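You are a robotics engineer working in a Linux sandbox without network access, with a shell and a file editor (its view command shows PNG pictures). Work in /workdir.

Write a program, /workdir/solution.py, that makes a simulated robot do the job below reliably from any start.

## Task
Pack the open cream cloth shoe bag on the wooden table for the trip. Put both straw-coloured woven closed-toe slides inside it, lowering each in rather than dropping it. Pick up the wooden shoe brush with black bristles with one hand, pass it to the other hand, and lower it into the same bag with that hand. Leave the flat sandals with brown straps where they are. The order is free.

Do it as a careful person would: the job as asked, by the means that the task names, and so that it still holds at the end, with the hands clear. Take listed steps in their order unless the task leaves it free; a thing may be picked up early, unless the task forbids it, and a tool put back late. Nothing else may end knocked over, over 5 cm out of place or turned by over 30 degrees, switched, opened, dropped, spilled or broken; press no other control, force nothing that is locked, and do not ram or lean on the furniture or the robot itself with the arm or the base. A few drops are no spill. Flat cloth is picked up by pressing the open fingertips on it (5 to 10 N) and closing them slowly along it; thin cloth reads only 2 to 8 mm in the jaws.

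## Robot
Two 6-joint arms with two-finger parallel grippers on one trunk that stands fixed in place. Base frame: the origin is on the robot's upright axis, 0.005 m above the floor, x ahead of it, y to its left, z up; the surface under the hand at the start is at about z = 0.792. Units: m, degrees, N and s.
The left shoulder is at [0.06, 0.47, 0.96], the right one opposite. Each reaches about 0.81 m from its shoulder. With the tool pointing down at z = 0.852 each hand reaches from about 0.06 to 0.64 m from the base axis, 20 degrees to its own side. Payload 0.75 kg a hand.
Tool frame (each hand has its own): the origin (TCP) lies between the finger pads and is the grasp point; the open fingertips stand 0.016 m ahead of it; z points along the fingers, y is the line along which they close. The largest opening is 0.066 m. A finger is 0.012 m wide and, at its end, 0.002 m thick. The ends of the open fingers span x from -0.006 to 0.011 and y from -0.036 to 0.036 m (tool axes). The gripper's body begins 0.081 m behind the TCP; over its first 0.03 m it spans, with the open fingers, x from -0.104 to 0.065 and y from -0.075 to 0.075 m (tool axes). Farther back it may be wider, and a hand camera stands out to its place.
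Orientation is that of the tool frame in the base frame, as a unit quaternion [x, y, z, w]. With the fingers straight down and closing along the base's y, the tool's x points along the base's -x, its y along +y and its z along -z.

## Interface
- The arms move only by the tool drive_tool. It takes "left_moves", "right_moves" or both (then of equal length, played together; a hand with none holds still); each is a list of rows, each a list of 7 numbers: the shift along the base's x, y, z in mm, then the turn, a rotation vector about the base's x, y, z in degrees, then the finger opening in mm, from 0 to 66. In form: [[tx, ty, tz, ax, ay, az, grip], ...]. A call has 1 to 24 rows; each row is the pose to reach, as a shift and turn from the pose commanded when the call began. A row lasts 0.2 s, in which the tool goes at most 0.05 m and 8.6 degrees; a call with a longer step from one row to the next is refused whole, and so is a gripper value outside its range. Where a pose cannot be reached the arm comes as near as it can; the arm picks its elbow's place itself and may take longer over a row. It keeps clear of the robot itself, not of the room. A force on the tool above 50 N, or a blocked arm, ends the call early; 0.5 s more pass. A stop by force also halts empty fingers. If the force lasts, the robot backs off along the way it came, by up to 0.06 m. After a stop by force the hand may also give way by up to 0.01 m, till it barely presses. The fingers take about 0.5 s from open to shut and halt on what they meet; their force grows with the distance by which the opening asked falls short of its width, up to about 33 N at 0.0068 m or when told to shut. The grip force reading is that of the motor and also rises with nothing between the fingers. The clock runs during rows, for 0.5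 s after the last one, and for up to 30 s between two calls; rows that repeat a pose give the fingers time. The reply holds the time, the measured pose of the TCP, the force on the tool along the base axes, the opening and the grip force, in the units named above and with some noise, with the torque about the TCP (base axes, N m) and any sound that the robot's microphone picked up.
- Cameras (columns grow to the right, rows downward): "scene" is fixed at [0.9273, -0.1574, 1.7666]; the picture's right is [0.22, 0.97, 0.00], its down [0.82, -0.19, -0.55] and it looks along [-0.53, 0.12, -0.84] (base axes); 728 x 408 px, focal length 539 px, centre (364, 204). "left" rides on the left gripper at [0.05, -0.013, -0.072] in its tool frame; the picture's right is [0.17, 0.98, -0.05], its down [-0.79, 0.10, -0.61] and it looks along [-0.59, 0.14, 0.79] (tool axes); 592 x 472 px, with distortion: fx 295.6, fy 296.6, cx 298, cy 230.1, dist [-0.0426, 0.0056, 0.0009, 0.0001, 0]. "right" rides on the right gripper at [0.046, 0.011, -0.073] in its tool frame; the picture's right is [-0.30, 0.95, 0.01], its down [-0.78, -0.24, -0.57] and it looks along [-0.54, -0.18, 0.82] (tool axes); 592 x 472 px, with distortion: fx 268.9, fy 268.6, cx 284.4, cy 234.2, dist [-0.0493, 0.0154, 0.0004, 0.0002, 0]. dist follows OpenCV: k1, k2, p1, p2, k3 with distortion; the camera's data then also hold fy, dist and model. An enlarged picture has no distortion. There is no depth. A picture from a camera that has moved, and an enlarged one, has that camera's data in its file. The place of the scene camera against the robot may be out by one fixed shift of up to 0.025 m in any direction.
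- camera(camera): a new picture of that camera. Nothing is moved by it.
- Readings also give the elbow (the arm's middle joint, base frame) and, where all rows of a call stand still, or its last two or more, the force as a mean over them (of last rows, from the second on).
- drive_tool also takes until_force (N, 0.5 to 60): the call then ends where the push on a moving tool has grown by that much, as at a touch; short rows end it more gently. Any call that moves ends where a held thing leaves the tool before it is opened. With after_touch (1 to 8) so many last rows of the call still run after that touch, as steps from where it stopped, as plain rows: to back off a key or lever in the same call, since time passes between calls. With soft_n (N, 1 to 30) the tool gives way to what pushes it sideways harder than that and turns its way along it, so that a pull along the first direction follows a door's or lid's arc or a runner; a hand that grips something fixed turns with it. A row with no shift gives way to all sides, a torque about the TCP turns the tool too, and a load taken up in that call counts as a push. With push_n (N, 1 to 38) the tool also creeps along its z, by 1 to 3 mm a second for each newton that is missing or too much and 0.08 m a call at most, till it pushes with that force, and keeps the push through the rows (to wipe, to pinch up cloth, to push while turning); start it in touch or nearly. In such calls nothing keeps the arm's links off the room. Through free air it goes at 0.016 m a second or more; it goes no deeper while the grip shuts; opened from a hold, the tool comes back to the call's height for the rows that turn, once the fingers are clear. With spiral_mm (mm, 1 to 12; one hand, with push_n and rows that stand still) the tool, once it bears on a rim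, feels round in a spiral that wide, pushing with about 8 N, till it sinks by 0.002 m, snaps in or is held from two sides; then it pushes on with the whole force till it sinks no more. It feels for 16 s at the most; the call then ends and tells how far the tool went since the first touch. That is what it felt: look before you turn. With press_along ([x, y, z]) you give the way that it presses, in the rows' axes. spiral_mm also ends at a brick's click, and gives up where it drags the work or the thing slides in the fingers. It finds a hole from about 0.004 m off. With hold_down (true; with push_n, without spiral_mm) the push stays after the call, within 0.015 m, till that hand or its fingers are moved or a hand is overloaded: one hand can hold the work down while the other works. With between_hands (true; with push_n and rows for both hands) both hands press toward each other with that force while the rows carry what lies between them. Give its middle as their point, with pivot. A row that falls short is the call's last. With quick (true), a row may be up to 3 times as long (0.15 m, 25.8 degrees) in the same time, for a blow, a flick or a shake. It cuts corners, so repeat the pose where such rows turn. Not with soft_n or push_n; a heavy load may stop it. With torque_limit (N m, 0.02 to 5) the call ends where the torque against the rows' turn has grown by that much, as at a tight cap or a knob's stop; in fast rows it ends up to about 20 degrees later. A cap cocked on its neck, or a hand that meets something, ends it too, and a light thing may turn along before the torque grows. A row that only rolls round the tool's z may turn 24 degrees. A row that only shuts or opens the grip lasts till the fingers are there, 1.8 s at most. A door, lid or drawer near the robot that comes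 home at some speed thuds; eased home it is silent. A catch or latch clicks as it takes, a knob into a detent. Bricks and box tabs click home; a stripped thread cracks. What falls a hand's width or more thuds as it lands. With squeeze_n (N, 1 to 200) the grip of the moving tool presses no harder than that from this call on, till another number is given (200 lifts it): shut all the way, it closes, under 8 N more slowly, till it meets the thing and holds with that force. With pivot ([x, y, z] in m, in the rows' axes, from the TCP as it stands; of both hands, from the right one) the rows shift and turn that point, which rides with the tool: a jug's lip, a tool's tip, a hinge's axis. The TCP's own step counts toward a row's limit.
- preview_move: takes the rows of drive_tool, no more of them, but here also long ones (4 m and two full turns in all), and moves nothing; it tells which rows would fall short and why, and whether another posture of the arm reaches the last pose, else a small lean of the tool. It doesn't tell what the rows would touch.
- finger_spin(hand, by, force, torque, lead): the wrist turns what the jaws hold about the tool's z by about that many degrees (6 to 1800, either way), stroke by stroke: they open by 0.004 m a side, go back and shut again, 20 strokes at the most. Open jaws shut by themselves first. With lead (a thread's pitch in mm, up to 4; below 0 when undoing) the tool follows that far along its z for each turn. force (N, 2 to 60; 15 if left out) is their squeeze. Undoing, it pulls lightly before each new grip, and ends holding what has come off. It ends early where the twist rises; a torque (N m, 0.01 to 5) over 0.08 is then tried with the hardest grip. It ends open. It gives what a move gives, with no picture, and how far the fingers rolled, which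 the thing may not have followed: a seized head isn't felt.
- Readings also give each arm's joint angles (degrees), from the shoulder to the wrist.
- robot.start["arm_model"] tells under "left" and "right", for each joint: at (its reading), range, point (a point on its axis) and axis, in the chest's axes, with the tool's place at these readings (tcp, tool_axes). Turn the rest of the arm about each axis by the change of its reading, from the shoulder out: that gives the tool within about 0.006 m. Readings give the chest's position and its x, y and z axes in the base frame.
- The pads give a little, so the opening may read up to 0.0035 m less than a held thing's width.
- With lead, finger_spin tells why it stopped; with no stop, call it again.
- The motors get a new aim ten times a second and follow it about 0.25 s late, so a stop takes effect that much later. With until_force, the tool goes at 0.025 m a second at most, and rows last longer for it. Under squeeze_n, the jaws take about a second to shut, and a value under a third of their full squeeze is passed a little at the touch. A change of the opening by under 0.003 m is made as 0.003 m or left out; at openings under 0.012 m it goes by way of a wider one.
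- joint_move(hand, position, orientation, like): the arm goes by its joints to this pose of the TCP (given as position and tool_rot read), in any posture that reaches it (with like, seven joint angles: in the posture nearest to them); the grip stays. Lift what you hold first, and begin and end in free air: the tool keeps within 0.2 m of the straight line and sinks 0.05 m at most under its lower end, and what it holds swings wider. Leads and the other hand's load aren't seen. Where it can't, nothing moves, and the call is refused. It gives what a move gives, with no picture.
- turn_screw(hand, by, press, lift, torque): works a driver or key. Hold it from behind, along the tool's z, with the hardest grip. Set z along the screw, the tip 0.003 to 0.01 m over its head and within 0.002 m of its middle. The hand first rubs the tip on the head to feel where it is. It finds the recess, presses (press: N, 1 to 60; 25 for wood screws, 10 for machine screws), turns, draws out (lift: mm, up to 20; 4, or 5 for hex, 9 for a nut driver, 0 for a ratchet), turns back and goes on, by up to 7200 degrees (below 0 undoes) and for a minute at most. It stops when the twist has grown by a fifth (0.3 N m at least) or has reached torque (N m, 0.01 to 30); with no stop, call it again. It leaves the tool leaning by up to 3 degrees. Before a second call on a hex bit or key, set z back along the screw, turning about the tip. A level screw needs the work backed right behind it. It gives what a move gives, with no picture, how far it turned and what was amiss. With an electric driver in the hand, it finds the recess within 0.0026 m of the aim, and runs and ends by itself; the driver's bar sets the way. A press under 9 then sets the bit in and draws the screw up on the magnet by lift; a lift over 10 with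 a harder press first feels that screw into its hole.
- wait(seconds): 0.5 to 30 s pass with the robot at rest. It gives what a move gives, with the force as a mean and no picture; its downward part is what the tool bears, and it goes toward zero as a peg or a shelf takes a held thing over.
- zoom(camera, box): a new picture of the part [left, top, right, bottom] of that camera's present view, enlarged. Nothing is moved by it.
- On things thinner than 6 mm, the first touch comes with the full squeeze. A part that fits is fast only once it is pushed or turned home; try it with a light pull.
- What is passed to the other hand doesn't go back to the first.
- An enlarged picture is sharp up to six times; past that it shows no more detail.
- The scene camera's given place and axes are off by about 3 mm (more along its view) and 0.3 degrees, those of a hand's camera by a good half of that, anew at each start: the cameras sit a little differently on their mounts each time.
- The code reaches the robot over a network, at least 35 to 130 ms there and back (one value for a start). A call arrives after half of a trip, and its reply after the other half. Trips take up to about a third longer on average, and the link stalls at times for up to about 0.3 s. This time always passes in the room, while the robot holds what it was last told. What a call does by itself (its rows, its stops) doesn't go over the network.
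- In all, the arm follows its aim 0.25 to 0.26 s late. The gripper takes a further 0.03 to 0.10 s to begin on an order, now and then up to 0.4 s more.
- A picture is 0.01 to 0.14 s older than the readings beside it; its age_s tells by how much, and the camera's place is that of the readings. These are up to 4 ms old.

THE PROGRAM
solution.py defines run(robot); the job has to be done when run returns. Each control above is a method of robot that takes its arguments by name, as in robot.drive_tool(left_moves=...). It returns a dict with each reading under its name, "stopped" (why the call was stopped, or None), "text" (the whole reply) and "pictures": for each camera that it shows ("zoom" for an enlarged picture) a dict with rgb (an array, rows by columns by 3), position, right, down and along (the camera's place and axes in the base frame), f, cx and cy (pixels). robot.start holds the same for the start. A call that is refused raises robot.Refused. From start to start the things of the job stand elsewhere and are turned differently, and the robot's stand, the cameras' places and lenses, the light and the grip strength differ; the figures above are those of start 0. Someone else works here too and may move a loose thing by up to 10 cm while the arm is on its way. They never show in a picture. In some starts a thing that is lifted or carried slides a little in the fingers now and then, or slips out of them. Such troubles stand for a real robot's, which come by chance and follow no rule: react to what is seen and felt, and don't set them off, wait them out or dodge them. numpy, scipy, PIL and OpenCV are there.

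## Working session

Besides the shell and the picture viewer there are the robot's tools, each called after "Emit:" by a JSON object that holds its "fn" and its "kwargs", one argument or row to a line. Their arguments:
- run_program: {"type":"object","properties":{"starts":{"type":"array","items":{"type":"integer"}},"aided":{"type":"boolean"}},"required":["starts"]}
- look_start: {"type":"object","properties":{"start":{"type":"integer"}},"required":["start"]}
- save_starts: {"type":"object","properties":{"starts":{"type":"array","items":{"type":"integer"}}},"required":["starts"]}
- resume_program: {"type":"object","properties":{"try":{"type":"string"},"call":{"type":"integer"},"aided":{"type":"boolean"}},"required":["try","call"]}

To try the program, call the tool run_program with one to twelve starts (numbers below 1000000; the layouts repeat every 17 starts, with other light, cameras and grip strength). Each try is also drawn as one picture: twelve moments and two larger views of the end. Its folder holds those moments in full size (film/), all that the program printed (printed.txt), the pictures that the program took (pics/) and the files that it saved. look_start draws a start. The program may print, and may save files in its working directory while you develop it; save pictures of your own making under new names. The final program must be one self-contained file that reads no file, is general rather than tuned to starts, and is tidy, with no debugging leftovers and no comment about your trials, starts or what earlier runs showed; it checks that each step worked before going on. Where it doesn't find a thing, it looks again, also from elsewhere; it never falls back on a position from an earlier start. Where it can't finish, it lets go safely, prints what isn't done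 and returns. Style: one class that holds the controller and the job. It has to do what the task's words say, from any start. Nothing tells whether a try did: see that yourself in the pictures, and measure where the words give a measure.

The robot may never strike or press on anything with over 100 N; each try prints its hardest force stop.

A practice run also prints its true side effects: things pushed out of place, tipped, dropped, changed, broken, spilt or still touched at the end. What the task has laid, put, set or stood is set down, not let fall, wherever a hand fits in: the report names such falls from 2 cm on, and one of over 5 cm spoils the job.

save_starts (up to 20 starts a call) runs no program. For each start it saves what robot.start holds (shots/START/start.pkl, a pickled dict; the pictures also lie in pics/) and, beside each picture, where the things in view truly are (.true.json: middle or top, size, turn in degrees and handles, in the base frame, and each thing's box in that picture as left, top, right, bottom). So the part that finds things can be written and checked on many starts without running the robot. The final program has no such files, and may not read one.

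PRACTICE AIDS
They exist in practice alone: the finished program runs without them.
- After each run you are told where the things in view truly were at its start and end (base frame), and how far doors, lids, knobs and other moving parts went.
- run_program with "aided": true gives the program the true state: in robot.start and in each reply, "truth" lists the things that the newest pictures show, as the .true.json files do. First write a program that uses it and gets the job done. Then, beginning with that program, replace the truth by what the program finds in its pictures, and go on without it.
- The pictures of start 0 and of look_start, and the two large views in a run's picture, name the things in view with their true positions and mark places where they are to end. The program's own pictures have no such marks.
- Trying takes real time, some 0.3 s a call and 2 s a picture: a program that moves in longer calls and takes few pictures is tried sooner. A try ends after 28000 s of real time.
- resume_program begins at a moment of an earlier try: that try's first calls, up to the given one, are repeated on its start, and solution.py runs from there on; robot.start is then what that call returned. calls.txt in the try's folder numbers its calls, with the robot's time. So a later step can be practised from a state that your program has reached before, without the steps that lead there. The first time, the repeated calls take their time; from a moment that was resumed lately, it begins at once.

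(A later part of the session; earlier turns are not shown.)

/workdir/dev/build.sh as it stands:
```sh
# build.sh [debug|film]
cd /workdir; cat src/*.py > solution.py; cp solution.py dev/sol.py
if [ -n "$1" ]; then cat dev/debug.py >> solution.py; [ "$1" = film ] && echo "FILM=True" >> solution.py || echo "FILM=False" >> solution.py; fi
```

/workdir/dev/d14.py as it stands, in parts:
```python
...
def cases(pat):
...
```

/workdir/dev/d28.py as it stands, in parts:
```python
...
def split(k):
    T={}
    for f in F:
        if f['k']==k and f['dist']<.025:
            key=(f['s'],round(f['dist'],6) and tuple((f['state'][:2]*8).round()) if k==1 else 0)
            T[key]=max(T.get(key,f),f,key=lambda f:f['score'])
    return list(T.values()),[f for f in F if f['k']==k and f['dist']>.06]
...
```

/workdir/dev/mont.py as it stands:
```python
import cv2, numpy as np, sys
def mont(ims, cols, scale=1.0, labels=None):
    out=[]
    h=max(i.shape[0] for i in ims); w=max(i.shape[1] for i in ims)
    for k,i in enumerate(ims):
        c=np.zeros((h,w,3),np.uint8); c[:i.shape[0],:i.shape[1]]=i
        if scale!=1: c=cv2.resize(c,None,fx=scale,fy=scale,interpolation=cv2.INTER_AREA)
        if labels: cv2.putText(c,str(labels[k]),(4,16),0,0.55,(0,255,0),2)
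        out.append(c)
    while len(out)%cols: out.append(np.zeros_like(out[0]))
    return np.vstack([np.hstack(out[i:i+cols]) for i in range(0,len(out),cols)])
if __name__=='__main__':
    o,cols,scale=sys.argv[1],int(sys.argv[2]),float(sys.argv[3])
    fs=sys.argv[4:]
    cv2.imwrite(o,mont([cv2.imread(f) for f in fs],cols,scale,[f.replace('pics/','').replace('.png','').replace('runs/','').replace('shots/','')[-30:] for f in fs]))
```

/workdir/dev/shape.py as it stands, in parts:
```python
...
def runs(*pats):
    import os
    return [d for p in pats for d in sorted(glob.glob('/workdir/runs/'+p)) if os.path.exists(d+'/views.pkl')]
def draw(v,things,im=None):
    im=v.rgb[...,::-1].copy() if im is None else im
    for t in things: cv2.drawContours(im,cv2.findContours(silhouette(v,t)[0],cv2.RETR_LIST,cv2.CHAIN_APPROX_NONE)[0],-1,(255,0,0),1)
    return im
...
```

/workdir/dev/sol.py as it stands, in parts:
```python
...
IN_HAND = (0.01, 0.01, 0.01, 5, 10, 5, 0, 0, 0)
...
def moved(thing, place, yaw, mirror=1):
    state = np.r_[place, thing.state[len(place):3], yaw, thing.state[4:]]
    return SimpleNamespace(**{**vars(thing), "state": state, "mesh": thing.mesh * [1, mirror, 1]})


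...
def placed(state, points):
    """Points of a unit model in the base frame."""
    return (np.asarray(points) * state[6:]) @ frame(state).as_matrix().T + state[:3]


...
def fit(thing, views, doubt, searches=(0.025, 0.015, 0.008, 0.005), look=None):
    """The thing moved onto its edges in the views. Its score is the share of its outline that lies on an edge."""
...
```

View /tmp/a.jpg

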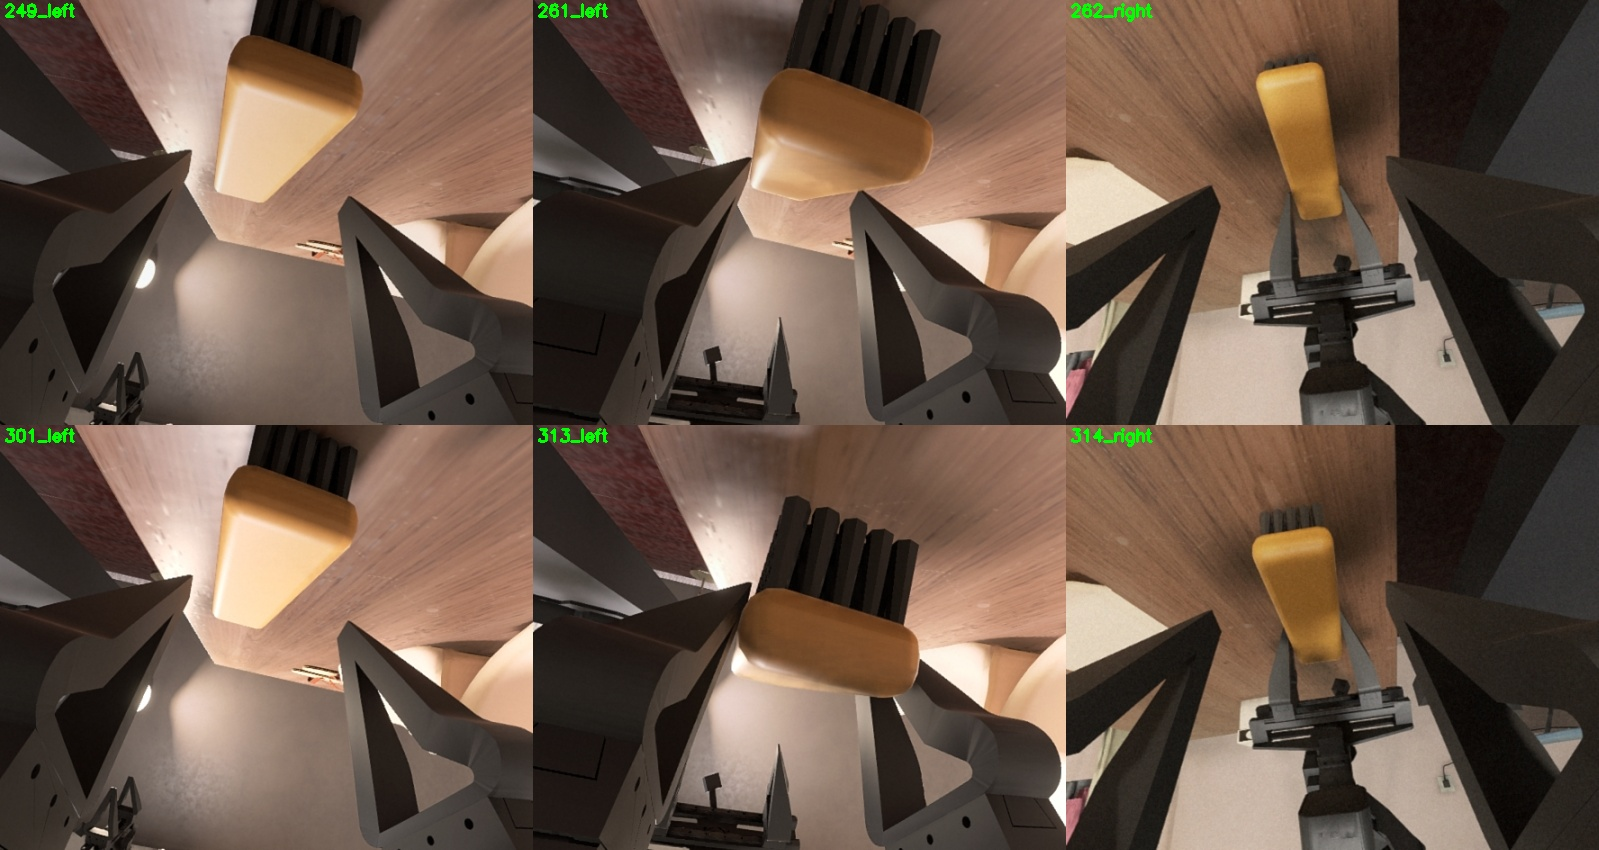

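```bash
cd /workdir/dev && cat ../src/c_fit.py && ls && cat rv.py 2>/dev/null | head -40
```

```text
# ---------------------------------------------------------------- outline models and their fit

def loft(profile):
    """A unit model as rings of points, from its cross-sections."""
    profile = np.array(profile)
    x = np.interp(np.linspace(0, len(profile) - 1, 49), range(len(profile)), profile[:, 0])
    middle, half, low, high, square = PchipInterpolator(profile[:, 0], profile[:, 1:])(x).T[..., None]
    y, z = np.cos(np.linspace(0, np.pi, 21)), np.abs(np.sin(np.linspace(0, np.pi, 21)))
    radius = (np.abs(y) ** square + z ** square) ** (-1 / square)
    y, z = y * radius, z * radius
    return np.stack(np.broadcast_arrays(x[:, None], middle + half * y, low + (high - low) * z), -1)


def make_thing(name, profile, look, size, z):
    """A thing's state is its foot's middle (3), its yaw, pitch and roll (3) and its length, width and height (3)."""
    return SimpleNamespace(name=name, mesh=loft(profile), look=look, state=np.r_[0, 0, z, 0, 0, 0, size], score=0.0)


def moved(thing, place, yaw, mirror=1):
    state = np.r_[place, thing.state[len(place):3], yaw, thing.state[4:]]
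    return SimpleNamespace(**{**vars(thing), "state": state, "mesh": thing.mesh * [1, mirror, 1]})


def frame(state):
    return turn("ZYX", state[3:6])


def placed(state, points):
    """Points of a unit model in the base frame."""
    return (np.asarray(points) * state[6:]) @ frame(state).as_matrix().T + state[:3]


def silhouette(view, thing):
    mask = np.zeros_like(view.clear)
    pixels = project(view, placed(thing.state, thing.mesh))
    for i in range(len(pixels) - 1):
        fill_hull(mask, pixels[i:i + 2])
    return mask, pixels


def find_edges(view, thing, look, search):
    """For model points on the thing's outline: the outward direction, the edge found along it, and its strength."""
    mask, pixels = silhouette(view, thing)
    points, pixels = thing.mesh.reshape(-1, 3), pixels.reshape(-1, 2)
    soft = cv2.GaussianBlur(mask.astype(np.float32), None, 2)
    depth = np.nan_to_num(read(view, soft, pixels), nan=1)
    order = np.argsort(depth)[:np.count_nonzero(depth < 0.72)]
    order = order[np.unique(pixels[order] // 4, axis=0, return_index=True)[1]]
    points, pixels = points[order], pixels[order]
    outward = -np.stack([read(view, slope, pixels) for slope in np.gradient(soft)[::-1]], -1)
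    outward /= np.linalg.norm(outward, axis=1, keepdims=True) + 1e-9
    span = search * view.lens[0, 0] / np.maximum(sight(view, placed(thing.state, points))[:, 2:], 0.05)
    steps = np.linspace(-1, 1, 33)
    line = pixels[:, None] + (np.maximum(span, 4) * steps)[..., None] * outward[:, None]
    stride = np.clip(span / 8, 1, 2.5)[..., None] * outward[:, None]
    drop = sum(read(view, look, line - k * stride) - read(view, look, line + k * stride) for k in (0.7, 1.5, 3)) / 3
    seen = np.isfinite(drop[:, 10:-10]).all(1)
    best = (np.nan_to_num(drop) * (1 - 0.5 * steps ** 2)).argmax(1)
    rows = np.arange(len(best))
    return points[seen], outward[seen], line[rows, best][seen], np.nan_to_num(drop[rows, best])[seen]


def edge_gaps(view, state, edges):
    """How far the outline lies outside the edges found, in metres."""
    points, outward, found, _ = edges
    points = placed(state, points)
    return ((project(view, points) - found) * outward).sum(1) * sight(view, points)[:, 2] / view.lens[0, 0]


def fit(thing, views, doubt, searches=(0.025, 0.015, 0.008, 0.005), look=None):
    """The thing moved onto its edges in the views. Its score is the share of its outline that lies on an edge."""
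    doubt, first = np.array(doubt, float), thing.state
    thing = SimpleNamespace(**vars(thing))
    looks, x = [look(view, thing) if look else thing.look(view) for view in views], np.zeros(len(doubt))
    for search in searches:
        edges = [find_edges(view, thing, image, search) for view, image in zip(views, looks)]
        weight = np.clip(np.concatenate([e[3] for e in edges]) / 0.06 - 0.5, 0, 1)

        def gaps(x):
            return np.concatenate([edge_gaps(v, first + x * doubt, e) for v, e in zip(views, edges)]) * 4 / search

        def residuals(x):
            apart = gaps(x)
            return np.r_[weight * apart / (1 + apart ** 2) ** 0.33, x]

        x = least_squares(residuals, x, max_nfev=12).x
        thing.state = first + x * doubt
    thing.score = (weight * (np.abs(gaps(x)) < 2)).sum() / max(len(weight), 25)
    return thing


def golden(view):
    return view.gold


def straw(view):
    return np.clip(view.gold + 0.1 * np.clip(view.light, -1, 1), -0.15, 0.45)


def bristly(view):
    return np.clip(np.maximum(view.yellow, -1.3 * view.red - 0.5 * np.maximum(view.light, -0.15)), 0, 0.3)


def cream(view):
    return np.clip(0.3 * view.light - view.red, 0, 0.45)


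def own_colours(view, thing):
    """The thing's usual look, helped by the colours that are commoner within its outline than round it."""
    within = silhouette(view, thing)[0]
    around = cv2.dilate(within, np.ones((61, 61), np.uint8)) - within
    bins = np.clip(np.stack([6 * view.light, 40 * view.red, 30 * view.yellow]) + 16, 0, 31).astype(int)
    shares = []
    for mask in (within * view.clear > 0, around * view.clear > 0):
        counts = np.histogramdd(bins[:, mask].T, 32, [(0, 32)] * 3)[0]
        shares.append(gaussian_filter(counts / max(mask.sum(), 1), 0.7))
    return 0.24 * (shares[0] / (sum(shares) + 1e-5))[tuple(bins)] + 0.5 * thing.look(view)


def fuse(layers):
    """The mean of the layers that know a value; zero where none does."""
    return np.nansum(layers, 0) / np.maximum(np.isfinite(layers).sum(0), 1)


def footprint(thing, corner, shape):
    mask = np.zeros(shape, np.uint8)
    fill_hull(mask, (placed(thing.state, thing.mesh)[..., 1::-1] - corner[::-1]) / CELL)
    return mask


def propose(model, views, level, count):
    """Copies of the model where the views' edges, laid over each other from above, best follow its footprint."""
    points = plane(model.state[2] + level * model.state[8])
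    slopes = np.array([np.gradient(read(view, model.look(view), project(view, points))) for view in views])
    slopes = fuse(slopes / np.sqrt((slopes ** 2).sum(1, keepdims=True) + 0.05 ** 2))
    half = int(np.linalg.norm(model.mesh * model.state[6:], axis=-1).max() / CELL) + 5
    yaws, scores = np.arange(0, 360, 4), []
    for yaw in yaws:
        inside = footprint(moved(model, [0, 0], yaw), np.full(2, -half * CELL), (2 * half + 1,) * 2)
        rim = np.array(np.gradient(cv2.GaussianBlur(inside.astype(float), None, 1)))
        rim /= np.hypot(*rim).sum()
        scores.append(sum(cv2.filter2D(a, -1, b, borderType=cv2.BORDER_CONSTANT) for a, b in zip(slopes, rim)))
    best, things = np.max(scores, 0), []
    while len(things) < count and best.max() > 0.03:
        i, j = np.unravel_index(best.argmax(), best.shape)
        things.append(moved(model, CORNER + CELL * np.array([i, j]), yaws[np.argmax([s[i, j] for s in scores])]))
        cv2.circle(best, (int(j), int(i)), int(0.3 * model.state[6] / CELL), 0, -1)
    return things


def percentiles(views, look, points, shares):
    values = np.concatenate([read(view, look(view), project(view, points)).ravel() for view in views])
    return np.nanpercentile(np.r_[values, 0], shares)


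def merit(thing, views):
    """The fit's score; less if under two views show the thing, for straps or no tan insole, or for no dark bristles."""
    whole = placed(thing.state, thing.mesh[6:43, 5:16])
    shown = sum(np.isfinite(read(view, view.light, project(view, whole))).mean() for view in views)
    faults = []
    if thing.name == "slide":
        vamp = percentiles(views, lambda view: view.red + 0.13 * view.light, whole[19:34], [50, 95])
        faults = [np.ptp(vamp) - 0.15, 0.19 - percentiles(views, lambda view: view.yellow, whole, 90)]
    if thing.name == "brush":
        body = placed(thing.state, [thing.mesh * [0.95, 0.9, share] for share in (0.2, 0.9)])
        bristles, wood = percentiles(views, straw, body, [3, 92])
        faults = [min(bristles + 0.08, 0.1), 0.22 - wood]
    return thing.score * min(shown / 2, 1) - 3 * sum(max(fault, 0) for fault in faults)


def find(model, views):
    """The things like the model that stand on the table, best first."""
    doubt = np.r_[0.03, 0.03, 0, 10, 0, 0, 0.015 * model.state[6:]]
    ways = list(product((0, 180), (1, -1))) if model.name == "slide" else [(0, 1)]
    fits, found = [], []
    for guess in propose(model, views, WIDEST_AT[model.name], 10):
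        if model.name == "bag":
            guess = fit(guess, views, doubt, [0.04])
        best = max((fit(moved(guess, [], guess.state[3] + about, mirror), views, doubt) for about, mirror in ways),
                   key=lambda thing: thing.score)
        best.score = merit(fit(best, views, doubt / 3, (0.008, 0.005), own_colours), views)
        fits.append(best)
    for thing in sorted(fits, key=lambda thing: -thing.score):
        apart = all(np.linalg.norm(thing.state[:2] - other.state[:2]) > 0.06 for other in found)
        if apart and thing.score > LEAST_MERIT[model.name]:
            found.append(thing)
    return found


def clearance(views, z, without):
    """For each point of the map, how far the table is seen to be bare all round it, leaving out one thing."""
    bare = fuse([read(view, view.bare.astype(np.float32), project(view, plane(z))) for view in views]) > 0.2
    own = cv2.dilate(footprint(without, CORNER, bare.shape), np.ones((13, 13), np.uint8))
    return cv2.distanceTransform(cv2.medianBlur(bare | own, 5), cv2.DIST_L2, 5) * CELL


def lookup(table_map, points):
    return map_coordinates(table_map, np.moveaxis((points[..., :2] - CORNER) / CELL, -1, 0), order=1)


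a2.py
a3.py
a4.py
a5.py
a6.py
a7.py
a8.py
bag2.pkl
bagpics.py
bm.py
brush2.pkl
build.sh
cal0.py
cal1.py
d1.py
d10.py
d11.py
d12.py
d13.py
d14.py
d15.py
d16.py
d17.py
d18.py
d19.py
d2.py
d20.py
d21.py
d22.py
d23.py
d24.py
d25.py
d26.py
d27.py
d28.py
d29.py
d3.py
d30.py
d31.py
d4.py
d5.py
d6.py
d7.py
d8.py
d9.py
debug.py
ds.py
e1.py
e2.py
e3.py
e4.py
ed.py
ends.py
err.pkl
follow.pkl
fp.py
inbag.py
kin.py
le.py
learn.py
lib0.py
mont.py
reg0.py
shape.py
slide.pkl
slide2.pkl
sol.py
solution_v2_clean.py
solution_v3_clean.py
src_v1
src_v2
src_v3
survey.sh
tr.py
truth.py
vis0.py
vox.pkl
zp.py
```

```bash
cd /workdir/dev && cat ds.py d31.py d30.py; grep -l "held" d*.py
```

```text
from d23 import *
import re
ALL=runs('021_*','023_*','024_*','025_*'); ALL=[d for d in ALL if not d.endswith('101')]
def survey(d):
    R=loadrun(d); z=R['table']; V=R['views']
    off=eval(re.search(r'-> table \S+ (\{.*\})',open(d+'/trace.txt').read())[1])
    T={}
    for v in V[:15]: T.update(v.T)
    c=T['shoe bag']['centre']
    inb=[v for v in V[15:] if v.name=='right' and np.linalg.norm(v.pivot-[c[0]-.13,c[1]-.1,z+.29])<.07 and v.axes[0,1]<-.5][:1]
    V=V[:15]+inb
    for v in V:
        if v.name!='scene': correct(v,v.jacobian@np.array(off[v.name]))
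        grade_colours(v,z,v.wood)
    return V,z,T
FIRST=[0,1,7,8,14]
def cands(model,views):
    doubt = np.r_[0.03, 0.03, 0, 10, 0, 0, 0.015 * model.state[6:]]
    ways = list(product((0, 180), (1, -1))) if model.name == "slide" else [(0, 1)]
    F=[]
    for guess in propose(model, views, {"bag": 0.05, "slide": 0.35, "brush": 0.9}[model.name], 10):
        if model.name == "bag": guess = fit(guess, views, doubt, [0.04])
        F.append(max((fit(moved(guess, [], guess.state[3] + about, mirror), views, doubt) for about, mirror in ways), key=lambda thing: thing.score))
    return F
def truth(name,T):
    if name=='bag': c=T['shoe bag']['centre']; return [np.array([c[0],c[1]-.088])]
    return [np.array(T[n]['centre'][:2]) for n in (['left woven slide','right woven slide'] if name=='slide' else ['shoe brush'])]
def stored(d,z,k):
    m=models(z)[k]; out=[]
    for st,sg,sc in pickle.load(open(d+'/cands.pkl','rb'))[m.name+m.look.__name__]:
        t=moved(m,[],0,1 if (m.mesh[20,0,1]>0)==sg else -1); t.state=st; t.score=sc; out.append(t)
    return out
def byname(s): return [d for d in ALL if d.endswith('start%s'%s)][0]
import pickle,numpy as np
from scipy.spatial.transform import Rotation
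O=[o for o in pickle.load(open('/workdir/runs/027_start0/body.pkl','rb')) if (o[5] and 'body' in o[6])]
def test(HULL,front,top):
    P=np.concatenate([np.linspace((0,.036*s,.016),np.multiply(HULL,(1,s,1)),9) for s in(1,-1)]).reshape(-1,3); e=[]
    for o in O:
        q=Rotation.from_quat(o[4]).apply(P); q=q[q[:,2]+o[3]<top]; e.append(1000*(front-q[:,0].min()-o[5]-o[7]))
    e=np.array(e); print(np.percentile(e,[0,5,25,50,75,95,100]).round(),[(O[i][:4],round(e[i])) for i in np.argsort(e)[[0,1,2,3,-2,-1]]])
for top in(.86,.87,.88):
  test([(.065,.03,-.1),(-.115,.03,-.1),(0,.078,-.09)],.18,top)
  test([(.065,.04,-.11),(-.115,.03,-.1),(0,.08,-.09)],.183,top)
from d14 import *
from multiprocessing import Pool
def one(pat):
    cv2.setNumThreads(1); rng=np.random.default_rng(0); o=[]
    for d,n,vs,th,t,ok in cases(pat):
        if len(vs)!=1 or abs(th.state[4])>0: continue
        g=fit(th,vs,ON_TABLE,look=own_colours); h=vs[0].pivot[2]-th.state[2]
        o.append((th.name=='slide',h,0 if ok else -1,g.score,np.linalg.norm(g.state[:3]-th.state[:3]),abs(g.state[3]-th.state[3]),0))
        if not ok: continue
        for _ in range(6):
            a=rng.uniform(0,6.28); r=rng.uniform(.025,.08); m=moved(g,g.state[:2]+r*np.array([np.cos(a),np.sin(a)]),g.state[3])
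            f=fit(m,vs,ON_TABLE,look=own_colours)
            o.append((th.name=='slide',h,1,f.score,np.linalg.norm(f.state[:3]-m.state[:3]),abs(f.state[3]-m.state[3]),np.linalg.norm(f.state[:3]-g.state[:3])))
    return o
if __name__=='__main__':
    with Pool(2) as p: O=np.array(sum(p.map(one,[d.split('/')[-1] for d in runs(*sys.argv[1:])]),[]))
    np.save('/tmp/mv.npy',O); print(O[O[:,2]==-1].round(3))
    for sl in(1,0):
        A=O[(O[:,0]==sl)&(O[:,2]==0)]; print('true',len(A),np.sort(A[:,3])[:8].round(2),np.sort(A[A[:,1]<.15,4])[-4:].round(3),np.sort(A[:,5])[-4:].round(1))
        B=O[(O[:,0]==sl)&(O[:,2]==1)&(O[:,1]<.15)]
        print(len(B),[(t,((B[:,3]>t)&(B[:,4]<.012)).mean().round(3),((B[:,3]>t)&(B[:,4]<.012)&(B[:,5]<4)).mean().round(3)) for t in(.2,.3,.35,.4,.5,.6)])
d14.py
d16.py
d17.py
d8.py
debug.py
```

```bash
cd /workdir/dev && cat d14.py; grep -n "def loadrun" -A18 d*.py | head -40
```

```text
"""show failed follows"""
from shape import *
import re
np.set_printoptions(suppress=True,linewidth=200)
def cases(pat):
  for d in runs(pat):
    R=loadrun(d); z=R['table']; V={v.n:v for v in R['views']}; L=open(d+'/trace.txt').read().split('\n'); n=0
    for i,l in enumerate(L):
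        m=re.match(r'\s+#(\d+)',l)
        if m: n=int(m[1])
        if l.startswith('follow'):
            name=l.split()[1].split('[')[0]; st=np.array(eval(l[l.index('['):l.index(']')+1])); v=V[n]; grade_colours(v,z,v.wood)
            names=['shoe brush'] if name=='brush' else ['left woven slide','right woven slide']
            k=min(names,key=lambda k:np.linalg.norm(v.T[k]['centre']-st[:3])); t=v.T[k]; up=t['tilt']<45
            th=moved(make_thing(name,SLIDE if name=='slide' else BRUSH if up else BLOCK,straw if up else bristly,st[6:],z),[],0,-1 if k[0]=='r' else 1); th.state=st
            vs=[V[n-1],v] if v.held else [v]
            grade_colours(vs[0],z,vs[0].wood)
            yield d[-11:],n,vs,th,t,L[i+1].startswith('  ->')
if __name__=='__main__':
  ims=[];lab=[];seen=set()
  for d,n,vs,th,t,ok in cases(sys.argv[1]):
    if not ok:
        f=fit(th,vs,IN_HAND if len(vs)>1 else ON_TABLE); print(d,n,len(vs),th.name,th.state[:4].round(3),t['centre'],t['yaw'],t['tilt'],round(f.score,2),vs[-1].error.round(3))
        if (d,th.name,len(vs)) not in seen: ims+=[draw(v,[th]) for v in vs]; lab+=[f'{d} {n}']*len(vs)
        seen.add((d,th.name,len(vs)))
  cv2.imwrite('/tmp/a.jpg',mont(ims,3,.8,lab))
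d16.py:4:def loadrun(d):
d16.py-5-    R=pickle.load(open(d+'/views.pkl','rb')); V={v.n:v for v in R['views']}; q={}
d16.py-6-    for l in open(d+'/trace.txt'):
d16.py-7-        m=re.match(r'\s+#(\d+) ([lr]) t.* q (\[[^\]]*\])',l)
d16.py-8-        if m: q[m[2]]=eval(m[3])
d16.py-9-        m=re.match(r'\s+#(\d+) camera',l)
d16.py-10-        if m and int(m[1]) in V:
d16.py-11-            v=V[int(m[1])]; grade_colours(v,R['table'],v.wood)
d16.py-12-            if v.name!='scene': v.q=np.array(q[v.name[0]]); v.J=jac(AM[v.name],v.q)[0]
d16.py-13-    return R['views'],R['table'],R['bag']
d16.py-14-def cal2(views,scene,z,slack=(.2,.0015)):
d16.py-15-    doubt=np.repeat([[0.25,0.02]]+[slack]*len(views),3,axis=1); OD=np.array([.8,.5,0,.7,2.5,1.5,2.5])
d16.py-16-    def residuals(x):
d16.py-17-        off=dict(zip(SHOULDER,x[1:15].reshape(2,7)*OD))
d16.py-18-        for view,e in zip([scene]+views,x[15:].reshape(-1,6)*doubt): correct(view,e+(view.J@off[view.name] if view is not scene else 0))
d16.py-19-        return np.concatenate([x[1:]]+[mismatch(v,scene,z+x[0]/100) for v in views])
d16.py-20-    x=least_squares(residuals,np.zeros(15+doubt.size),max_nfev=25).x; residuals(x); z+=x[0]/100
d16.py-21-    scene.grain=sum(grain(v,z) for v in [scene]+views)
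d16.py-22-    return z,dict(zip(SHOULDER,x[1:15].reshape(2,7)*OD))
```

```bash
cd /workdir/dev && sh build.sh && cat shape.py | head -30 && cat > d32.py <<'E'
from d14 import *
from multiprocessing import Pool
def ends(s): return placed(s,[[.29,0,.75]])[0]
def one(pat):
    cv2.setNumThreads(1); o=[]
    for d,n,vs,th,t,ok in cases(pat):
        if th.name!='brush' or len(vs)!=2: continue
        r=[]
        for k,(pre,doubt) in enumerate([(None,IN_HAND),([.035,.02],IN_HAND),([.035,.025,.02],np.multiply(IN_HAND,2)),('twice',IN_HAND)]):
            f=th
            if pre=='twice': f=fit(f,vs,doubt,look=own_colours)
            elif pre: f=fit(f,vs,doubt,pre)
            f=fit(f,vs,IN_HAND,look=own_colours)
            r.append(f'{f.score:.2f} {((placed(f.state,[0,0,.6])-t["centre"])*1000).round()} p{f.state[4]:.0f}')
        o.append(f'{d} {n} tilt {t["tilt"]} | '+' | '.join(r))
    return o
if __name__=='__main__':
    with Pool(2) as p:
        for o in p.imap(one,[d.split('/')[-1] for d in runs(*sys.argv[1:])]): print(*o,sep='\n')
E
python3 d32.py '034_*' '033_*'
```

```text
from cal1 import *
from mont import mont
def loadcal(d):
    vs,z=pickle.load(open(d+'/cal.pkl','rb'))
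    for v in vs: grade_colours(v,z,v.wood)
    return vs,z
def loadrun(d):
    R=pickle.load(open(d+'/views.pkl','rb'))
    for v in R['views']:
        if v.rgb.ndim==1: v.rgb=cv2.imdecode(v.rgb,-1); v.clear=cv2.imdecode(v.clear,-1)
    return R
def runs(*pats):
    import os
    return [d for p in pats for d in sorted(glob.glob('/workdir/runs/'+p)) if os.path.exists(d+'/views.pkl')]
def draw(v,things,im=None):
    im=v.rgb[...,::-1].copy() if im is None else im
    for t in things: cv2.drawContours(im,cv2.findContours(silhouette(v,t)[0],cv2.RETR_LIST,cv2.CHAIN_APPROX_NONE)[0],-1,(255,0,0),1)
    return im
U=np.array([-.5,-.48,-.44,-.38,-.25,-.12,-.05,-.02,.1,.22,.33,.42,.48,.5])
w=np.array([.15,.38,.56,.64,.66,.7,.75,.78,.96,.97,.76,.48,.22,.06])/2
P0=np.array([0*w,w,[.22,.22,.22,.22,.2,.16,.12,.1,.08,.08,.08,.1,.12,.14],[.3,.3,.3,.33,.55,.78,.88,1,.88,.7,.55,.45,.33,.25]]).T
def mesh(P,e=(.55,.1)):
    u=-0.5*np.cos(np.linspace(0,np.pi,49)); c,w,b,h=PchipInterpolator(U,P)(u).T[...,None]
    t=np.linspace(0,np.pi,21); p=np.interp(u,[-.3,-.02],[e[1],e[0]])[:,None]
    y=np.sign(np.cos(t))*np.abs(np.cos(t).round(6))**p; z=np.sin(t)
    return np.stack(np.broadcast_arrays(u[:,None],c+w*y,b+(h-b)*z),-1)
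if __name__=='__main__':
    D=[]
    for d in sorted(glob.glob('/workdir/runs/00[89]_*')):
        vs,z=loadcal(d)
34_start142 225 tilt 1 | 0.79 [1. 6. 2.] p-1 | 0.86 [0. 5. 3.] p-0 | 0.89 [1. 6. 2.] p-1 | 0.85 [0. 5. 3.] p-0
34_start143 317 tilt 5 | 1.00 [-0.  0.  6.] p4 | 1.00 [-0.  1.  6.] p4 | 1.00 [-0.  1.  6.] p4 | 1.00 [-0.  0.  6.] p4
34_start148 228 tilt 1 | 0.99 [8. 3. 7.] p3 | 0.99 [8. 3. 7.] p3 | 0.99 [8. 3. 7.] p3 | 0.99 [8. 3. 7.] p3
34_start149 238 tilt 1 | 1.00 [ 4. -1.  6.] p2 | 1.00 [ 4. -2.  7.] p2 | 1.00 [ 3. -2.  7.] p2 | 1.00 [ 3. -2.  7.] p2
34_start150 258 tilt 5 | 0.94 [-0.  4.  4.] p4 | 0.92 [-1.  2.  5.] p4 | 0.90 [-0.  4.  4.] p5 | 0.95 [-1.  4.  4.] p5
34_start151 204 tilt 1 | 0.98 [1. 4. 4.] p-0 | 0.99 [1. 4. 5.] p0 | 0.99 [1. 4. 5.] p0 | 0.99 [1. 3. 5.] p0
34_start152 229 tilt 9 | 0.52 [ 3. -4. 21.] p-5 | 0.73 [ 3. -4. 21.] p-5 | 0.73 [ 3. -4. 21.] p-5 | 0.70 [ 3. -4. 21.] p-5
34_start152 278 tilt 1 | 0.99 [ 3. -2.  4.] p-2 | 1.00 [ 3. -1.  4.] p-1 | 1.00 [ 3. -1.  4.] p-1 | 1.00 [ 3. -1.  4.] p-1
34_start153 219 tilt 1 | 1.00 [-4. -2.  5.] p-1 | 1.00 [-4. -2.  6.] p-0 | 1.00 [-4. -2.  6.] p-0 | 1.00 [-4. -2.  6.] p-0
34_start211 252 tilt 2 | 0.99 [-3.  7.  4.] p-0 | 1.00 [-3.  6.  5.] p-0 | 1.00 [-3.  7.  4.] p-0 | 1.00 [-3.  6.  5.] p-0
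33_start140 343 tilt 5 | 0.92 [ 4. -3. 11.] p3 | 0.99 [5. 2. 5.] p6 | 0.99 [5. 2. 5.] p6 | 0.95 [ 4. -5. 12.] p3
33_start141 202 tilt 1 | 0.99 [3. 3. 8.] p0 | 1.00 [2. 2. 9.] p0 | 1.00 [2. 2. 9.] p0 | 0.99 [3. 2. 9.] p0
33_start142 227 tilt 1 | 0.94 [3. 1. 5.] p1 | 0.98 [3. 2. 4.] p1 | 0.98 [3. 2. 4.] p1 | 0.96 [3. 2. 4.] p1
33_start143 230 tilt 10 | 1.00 [-1. -3. 11.] p4 | 1.00 [-1.  1.  6.] p8 | 1.00 [-1.  1.  6.] p9 | 1.00 [-1.  0.  6.] p8
33_start144 207 tilt 3 | 1.00 [1. 1. 3.] p1 | 0.99 [2. 1. 4.] p1 | 1.00 [2. 2. 4.] p1 | 1.00 [2. 1. 4.] p1
33_start145 289 tilt 4 | 0.99 [ 4. -4. 11.] p3 | 0.98 [ 4. -1.  7.] p4 | 0.98 [ 4. -1.  7.] p4 | 0.99 [ 4. -4. 10.] p3
33_start146 261 tilt 1 | 1.00 [ 2. -3.  7.] p-0 | 1.00 [ 2. -3.  7.] p-0 | 1.00 [ 2. -3.  7.] p-0 | 1.00 [ 2. -3.  7.] p-0
33_start147 260 tilt 1 | 0.98 [-6.  5.  4.] p0 | 1.00 [-7.  5.  4.] p0 | 1.00 [-7.  4.  4.] p0 | 0.98 [-7.  4.  5.] p0
33_start211 250 tilt 3 | 0.99 [-3.  6.  6.] p3 | 1.00 [-3.  5.  6.] p4 | 1.00 [-3.  5.  6.] p4 | 1.00 [-3.  5.  6.] p3
```

```bash
cd /workdir/dev && cat > d33.py <<'E'
from d14 import *
ims=[]
for d,n,vs,th,t,ok in cases('034_start152'):
    if n!=229: continue
    print(t)
    for dz,p in((0,0),(-.02,0),(-.03,9)):
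        g=moved(th,[],th.state[3]); g.state[2]+=dz; g.state[4]+=p
        f=fit(fit(g,vs,IN_HAND,[.035,.02]),vs,IN_HAND,look=own_colours); print(f.state.round(3),f.score)
        ims+=[draw(v,[f]) for v in vs]
cv2.imwrite('/tmp/a.jpg',mont(ims,4,.75,['']*len(ims)))
E
python3 d33.py
```

```text
{'name': 'shoe brush', 'centre': [0.367, 0.01, 0.84], 'size': [0.154, 0.046, 0.044], 'yaw': 88.0, 'tilt': 9, 'foot_top_z': [0.806, 0.874]}
[  0.37    0.004   0.835 -92.437  -5.045   0.12    0.153   0.046   0.044] 0.72766757
[  0.37    0.004   0.835 -92.559  -5.083  -0.048   0.153   0.046   0.044] 0.7223316
[  0.372   0.013   0.818 -92.048   8.989   0.911   0.153   0.046   0.044] 0.99507827
```

View /tmp/a.jpg

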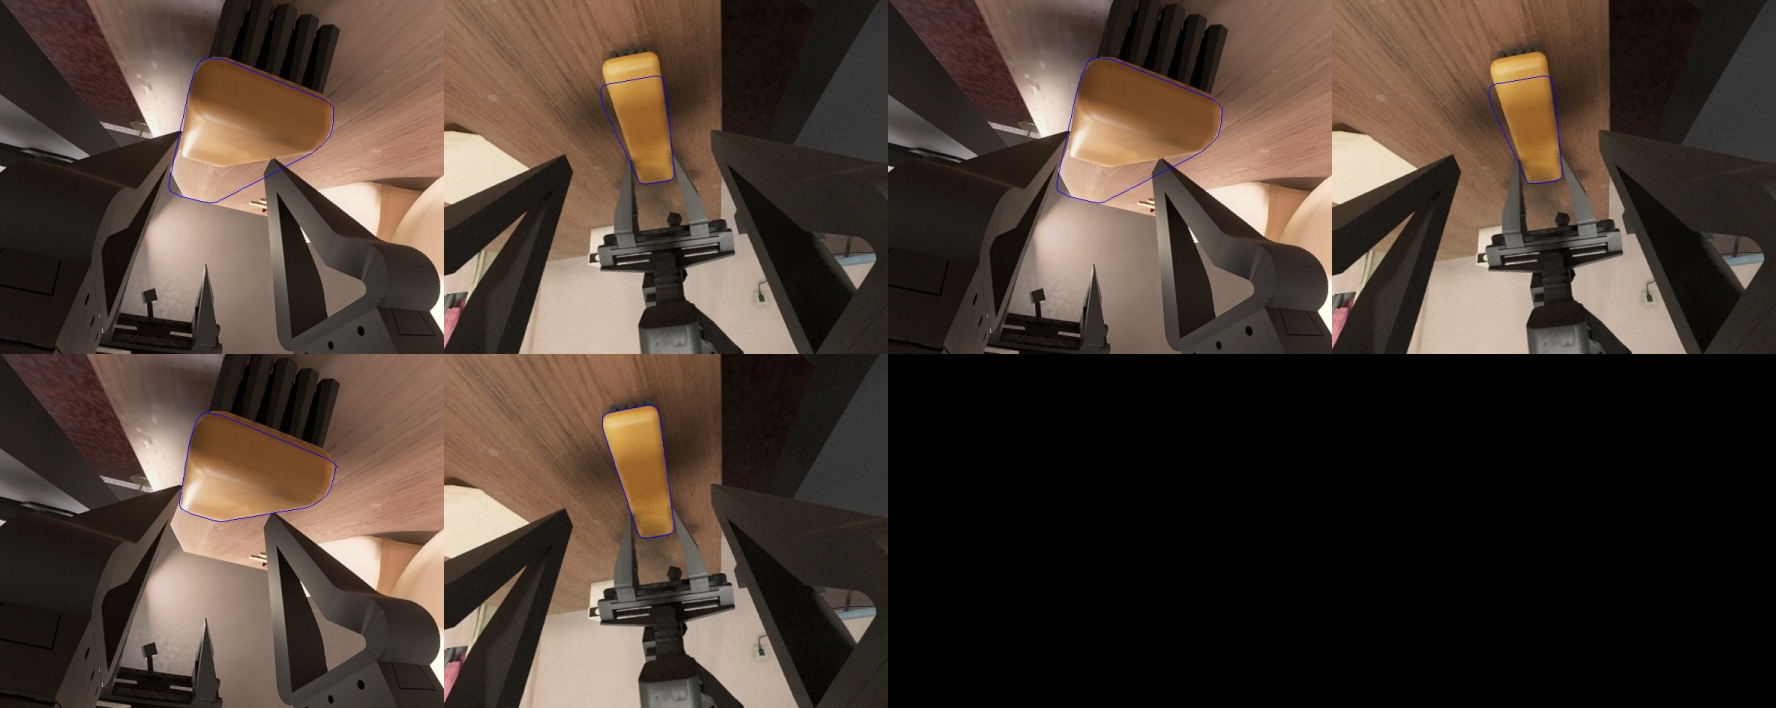

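```bash
cd /workdir/dev && cat > d32.py <<'E'
from d14 import *
from multiprocessing import Pool
def one(pat):
    cv2.setNumThreads(1); o=[]
    for d,n,vs,th,t,ok in cases(pat):
        if len(vs)!=2: continue
        th.state=list(vs[1].held.values())[0].copy(); r=[]; S=[]
        for k in (0,1,2):
            f=moved(th,[],th.state[3]); f.state[[2,4]]+=np.multiply(k,[-.013,6])
            f=fit(fit(f,vs,IN_HAND,[.035,.02]),vs,IN_HAND,look=own_colours); S.append(f)
            r.append(f'{f.score:.2f} {((placed(f.state,[0,0,.6])-t["centre"])*1000).round().astype(int).tolist()} p{f.state[4]:.0f} r{f.state[5]:.0f}')
        b=max(S,key=lambda f:f.score)
        if np.linalg.norm(b.state[:3]-S[0].state[:3])>.003 or abs(b.state[3:6]-S[0].state[3:6]).max()>3: o.append(f'{d} {n} {th.name} tilt {t["tilt"]} | '+' | '.join(r))
        else: o.append('.')
    return o
if __name__=='__main__':
    with Pool(2) as p:
        for o in p.imap(one,[d.split('/')[-1] for d in runs(*sys.argv[1:])]):
            for l in o: print(l,end='' if l=='.' else '\n')
E
python3 d32.py '034_*' '033_*' '032_*' '031_*'
```

```text
......................34_start152 229 brush tilt 9 | 0.73 [3, -4, 21] p-5 r0 | 0.77 [3, -4, 21] p-5 r1 | 0.99 [4, -1, 4] p9 r1
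..................................................32_start215 164 slide tilt 3 | 0.77 [-4, -4, 4] p1 r1 | 0.72 [-4, -4, 4] p1 r1 | 0.78 [-5, -3, 4] p2 r-2
............
```

```bash
cd /workdir/dev && sed -n 198,212p ../src/d_job.py && cat ed.py
```

```text
        return found[:count], views

    def follow(self, thing, views, doubt, limit=np.inf):
        """The thing as the views show it, provided that it has not moved by more than the limit."""
        seen = fit(thing, views, doubt, look=own_colours)
        if seen.score < self.least_score or np.linalg.norm(seen.state[:3] - thing.state[:3]) > limit:
            raise RuntimeError(f"the {thing.name} is no longer where it was")
        return seen

    def watch(self, point):
        """The left hand's view of a point, from the side."""
        position = np.r_[0.28, max(point[1] + 0.36, 0), self.table + 0.32]
        self.move("left", position, turn("ZY", [heading(point - position), -40]) * DOWN)
        return self.look("left")

def sub(p,*pairs):
    p='/workdir/src/'+p; s=open(p).read()
    for a,b in zip(pairs[::2],pairs[1::2]):
        assert s.count(a)==1,(s.count(a),a); s=s.replace(a,b)
    open(p,'w').write(s)
```

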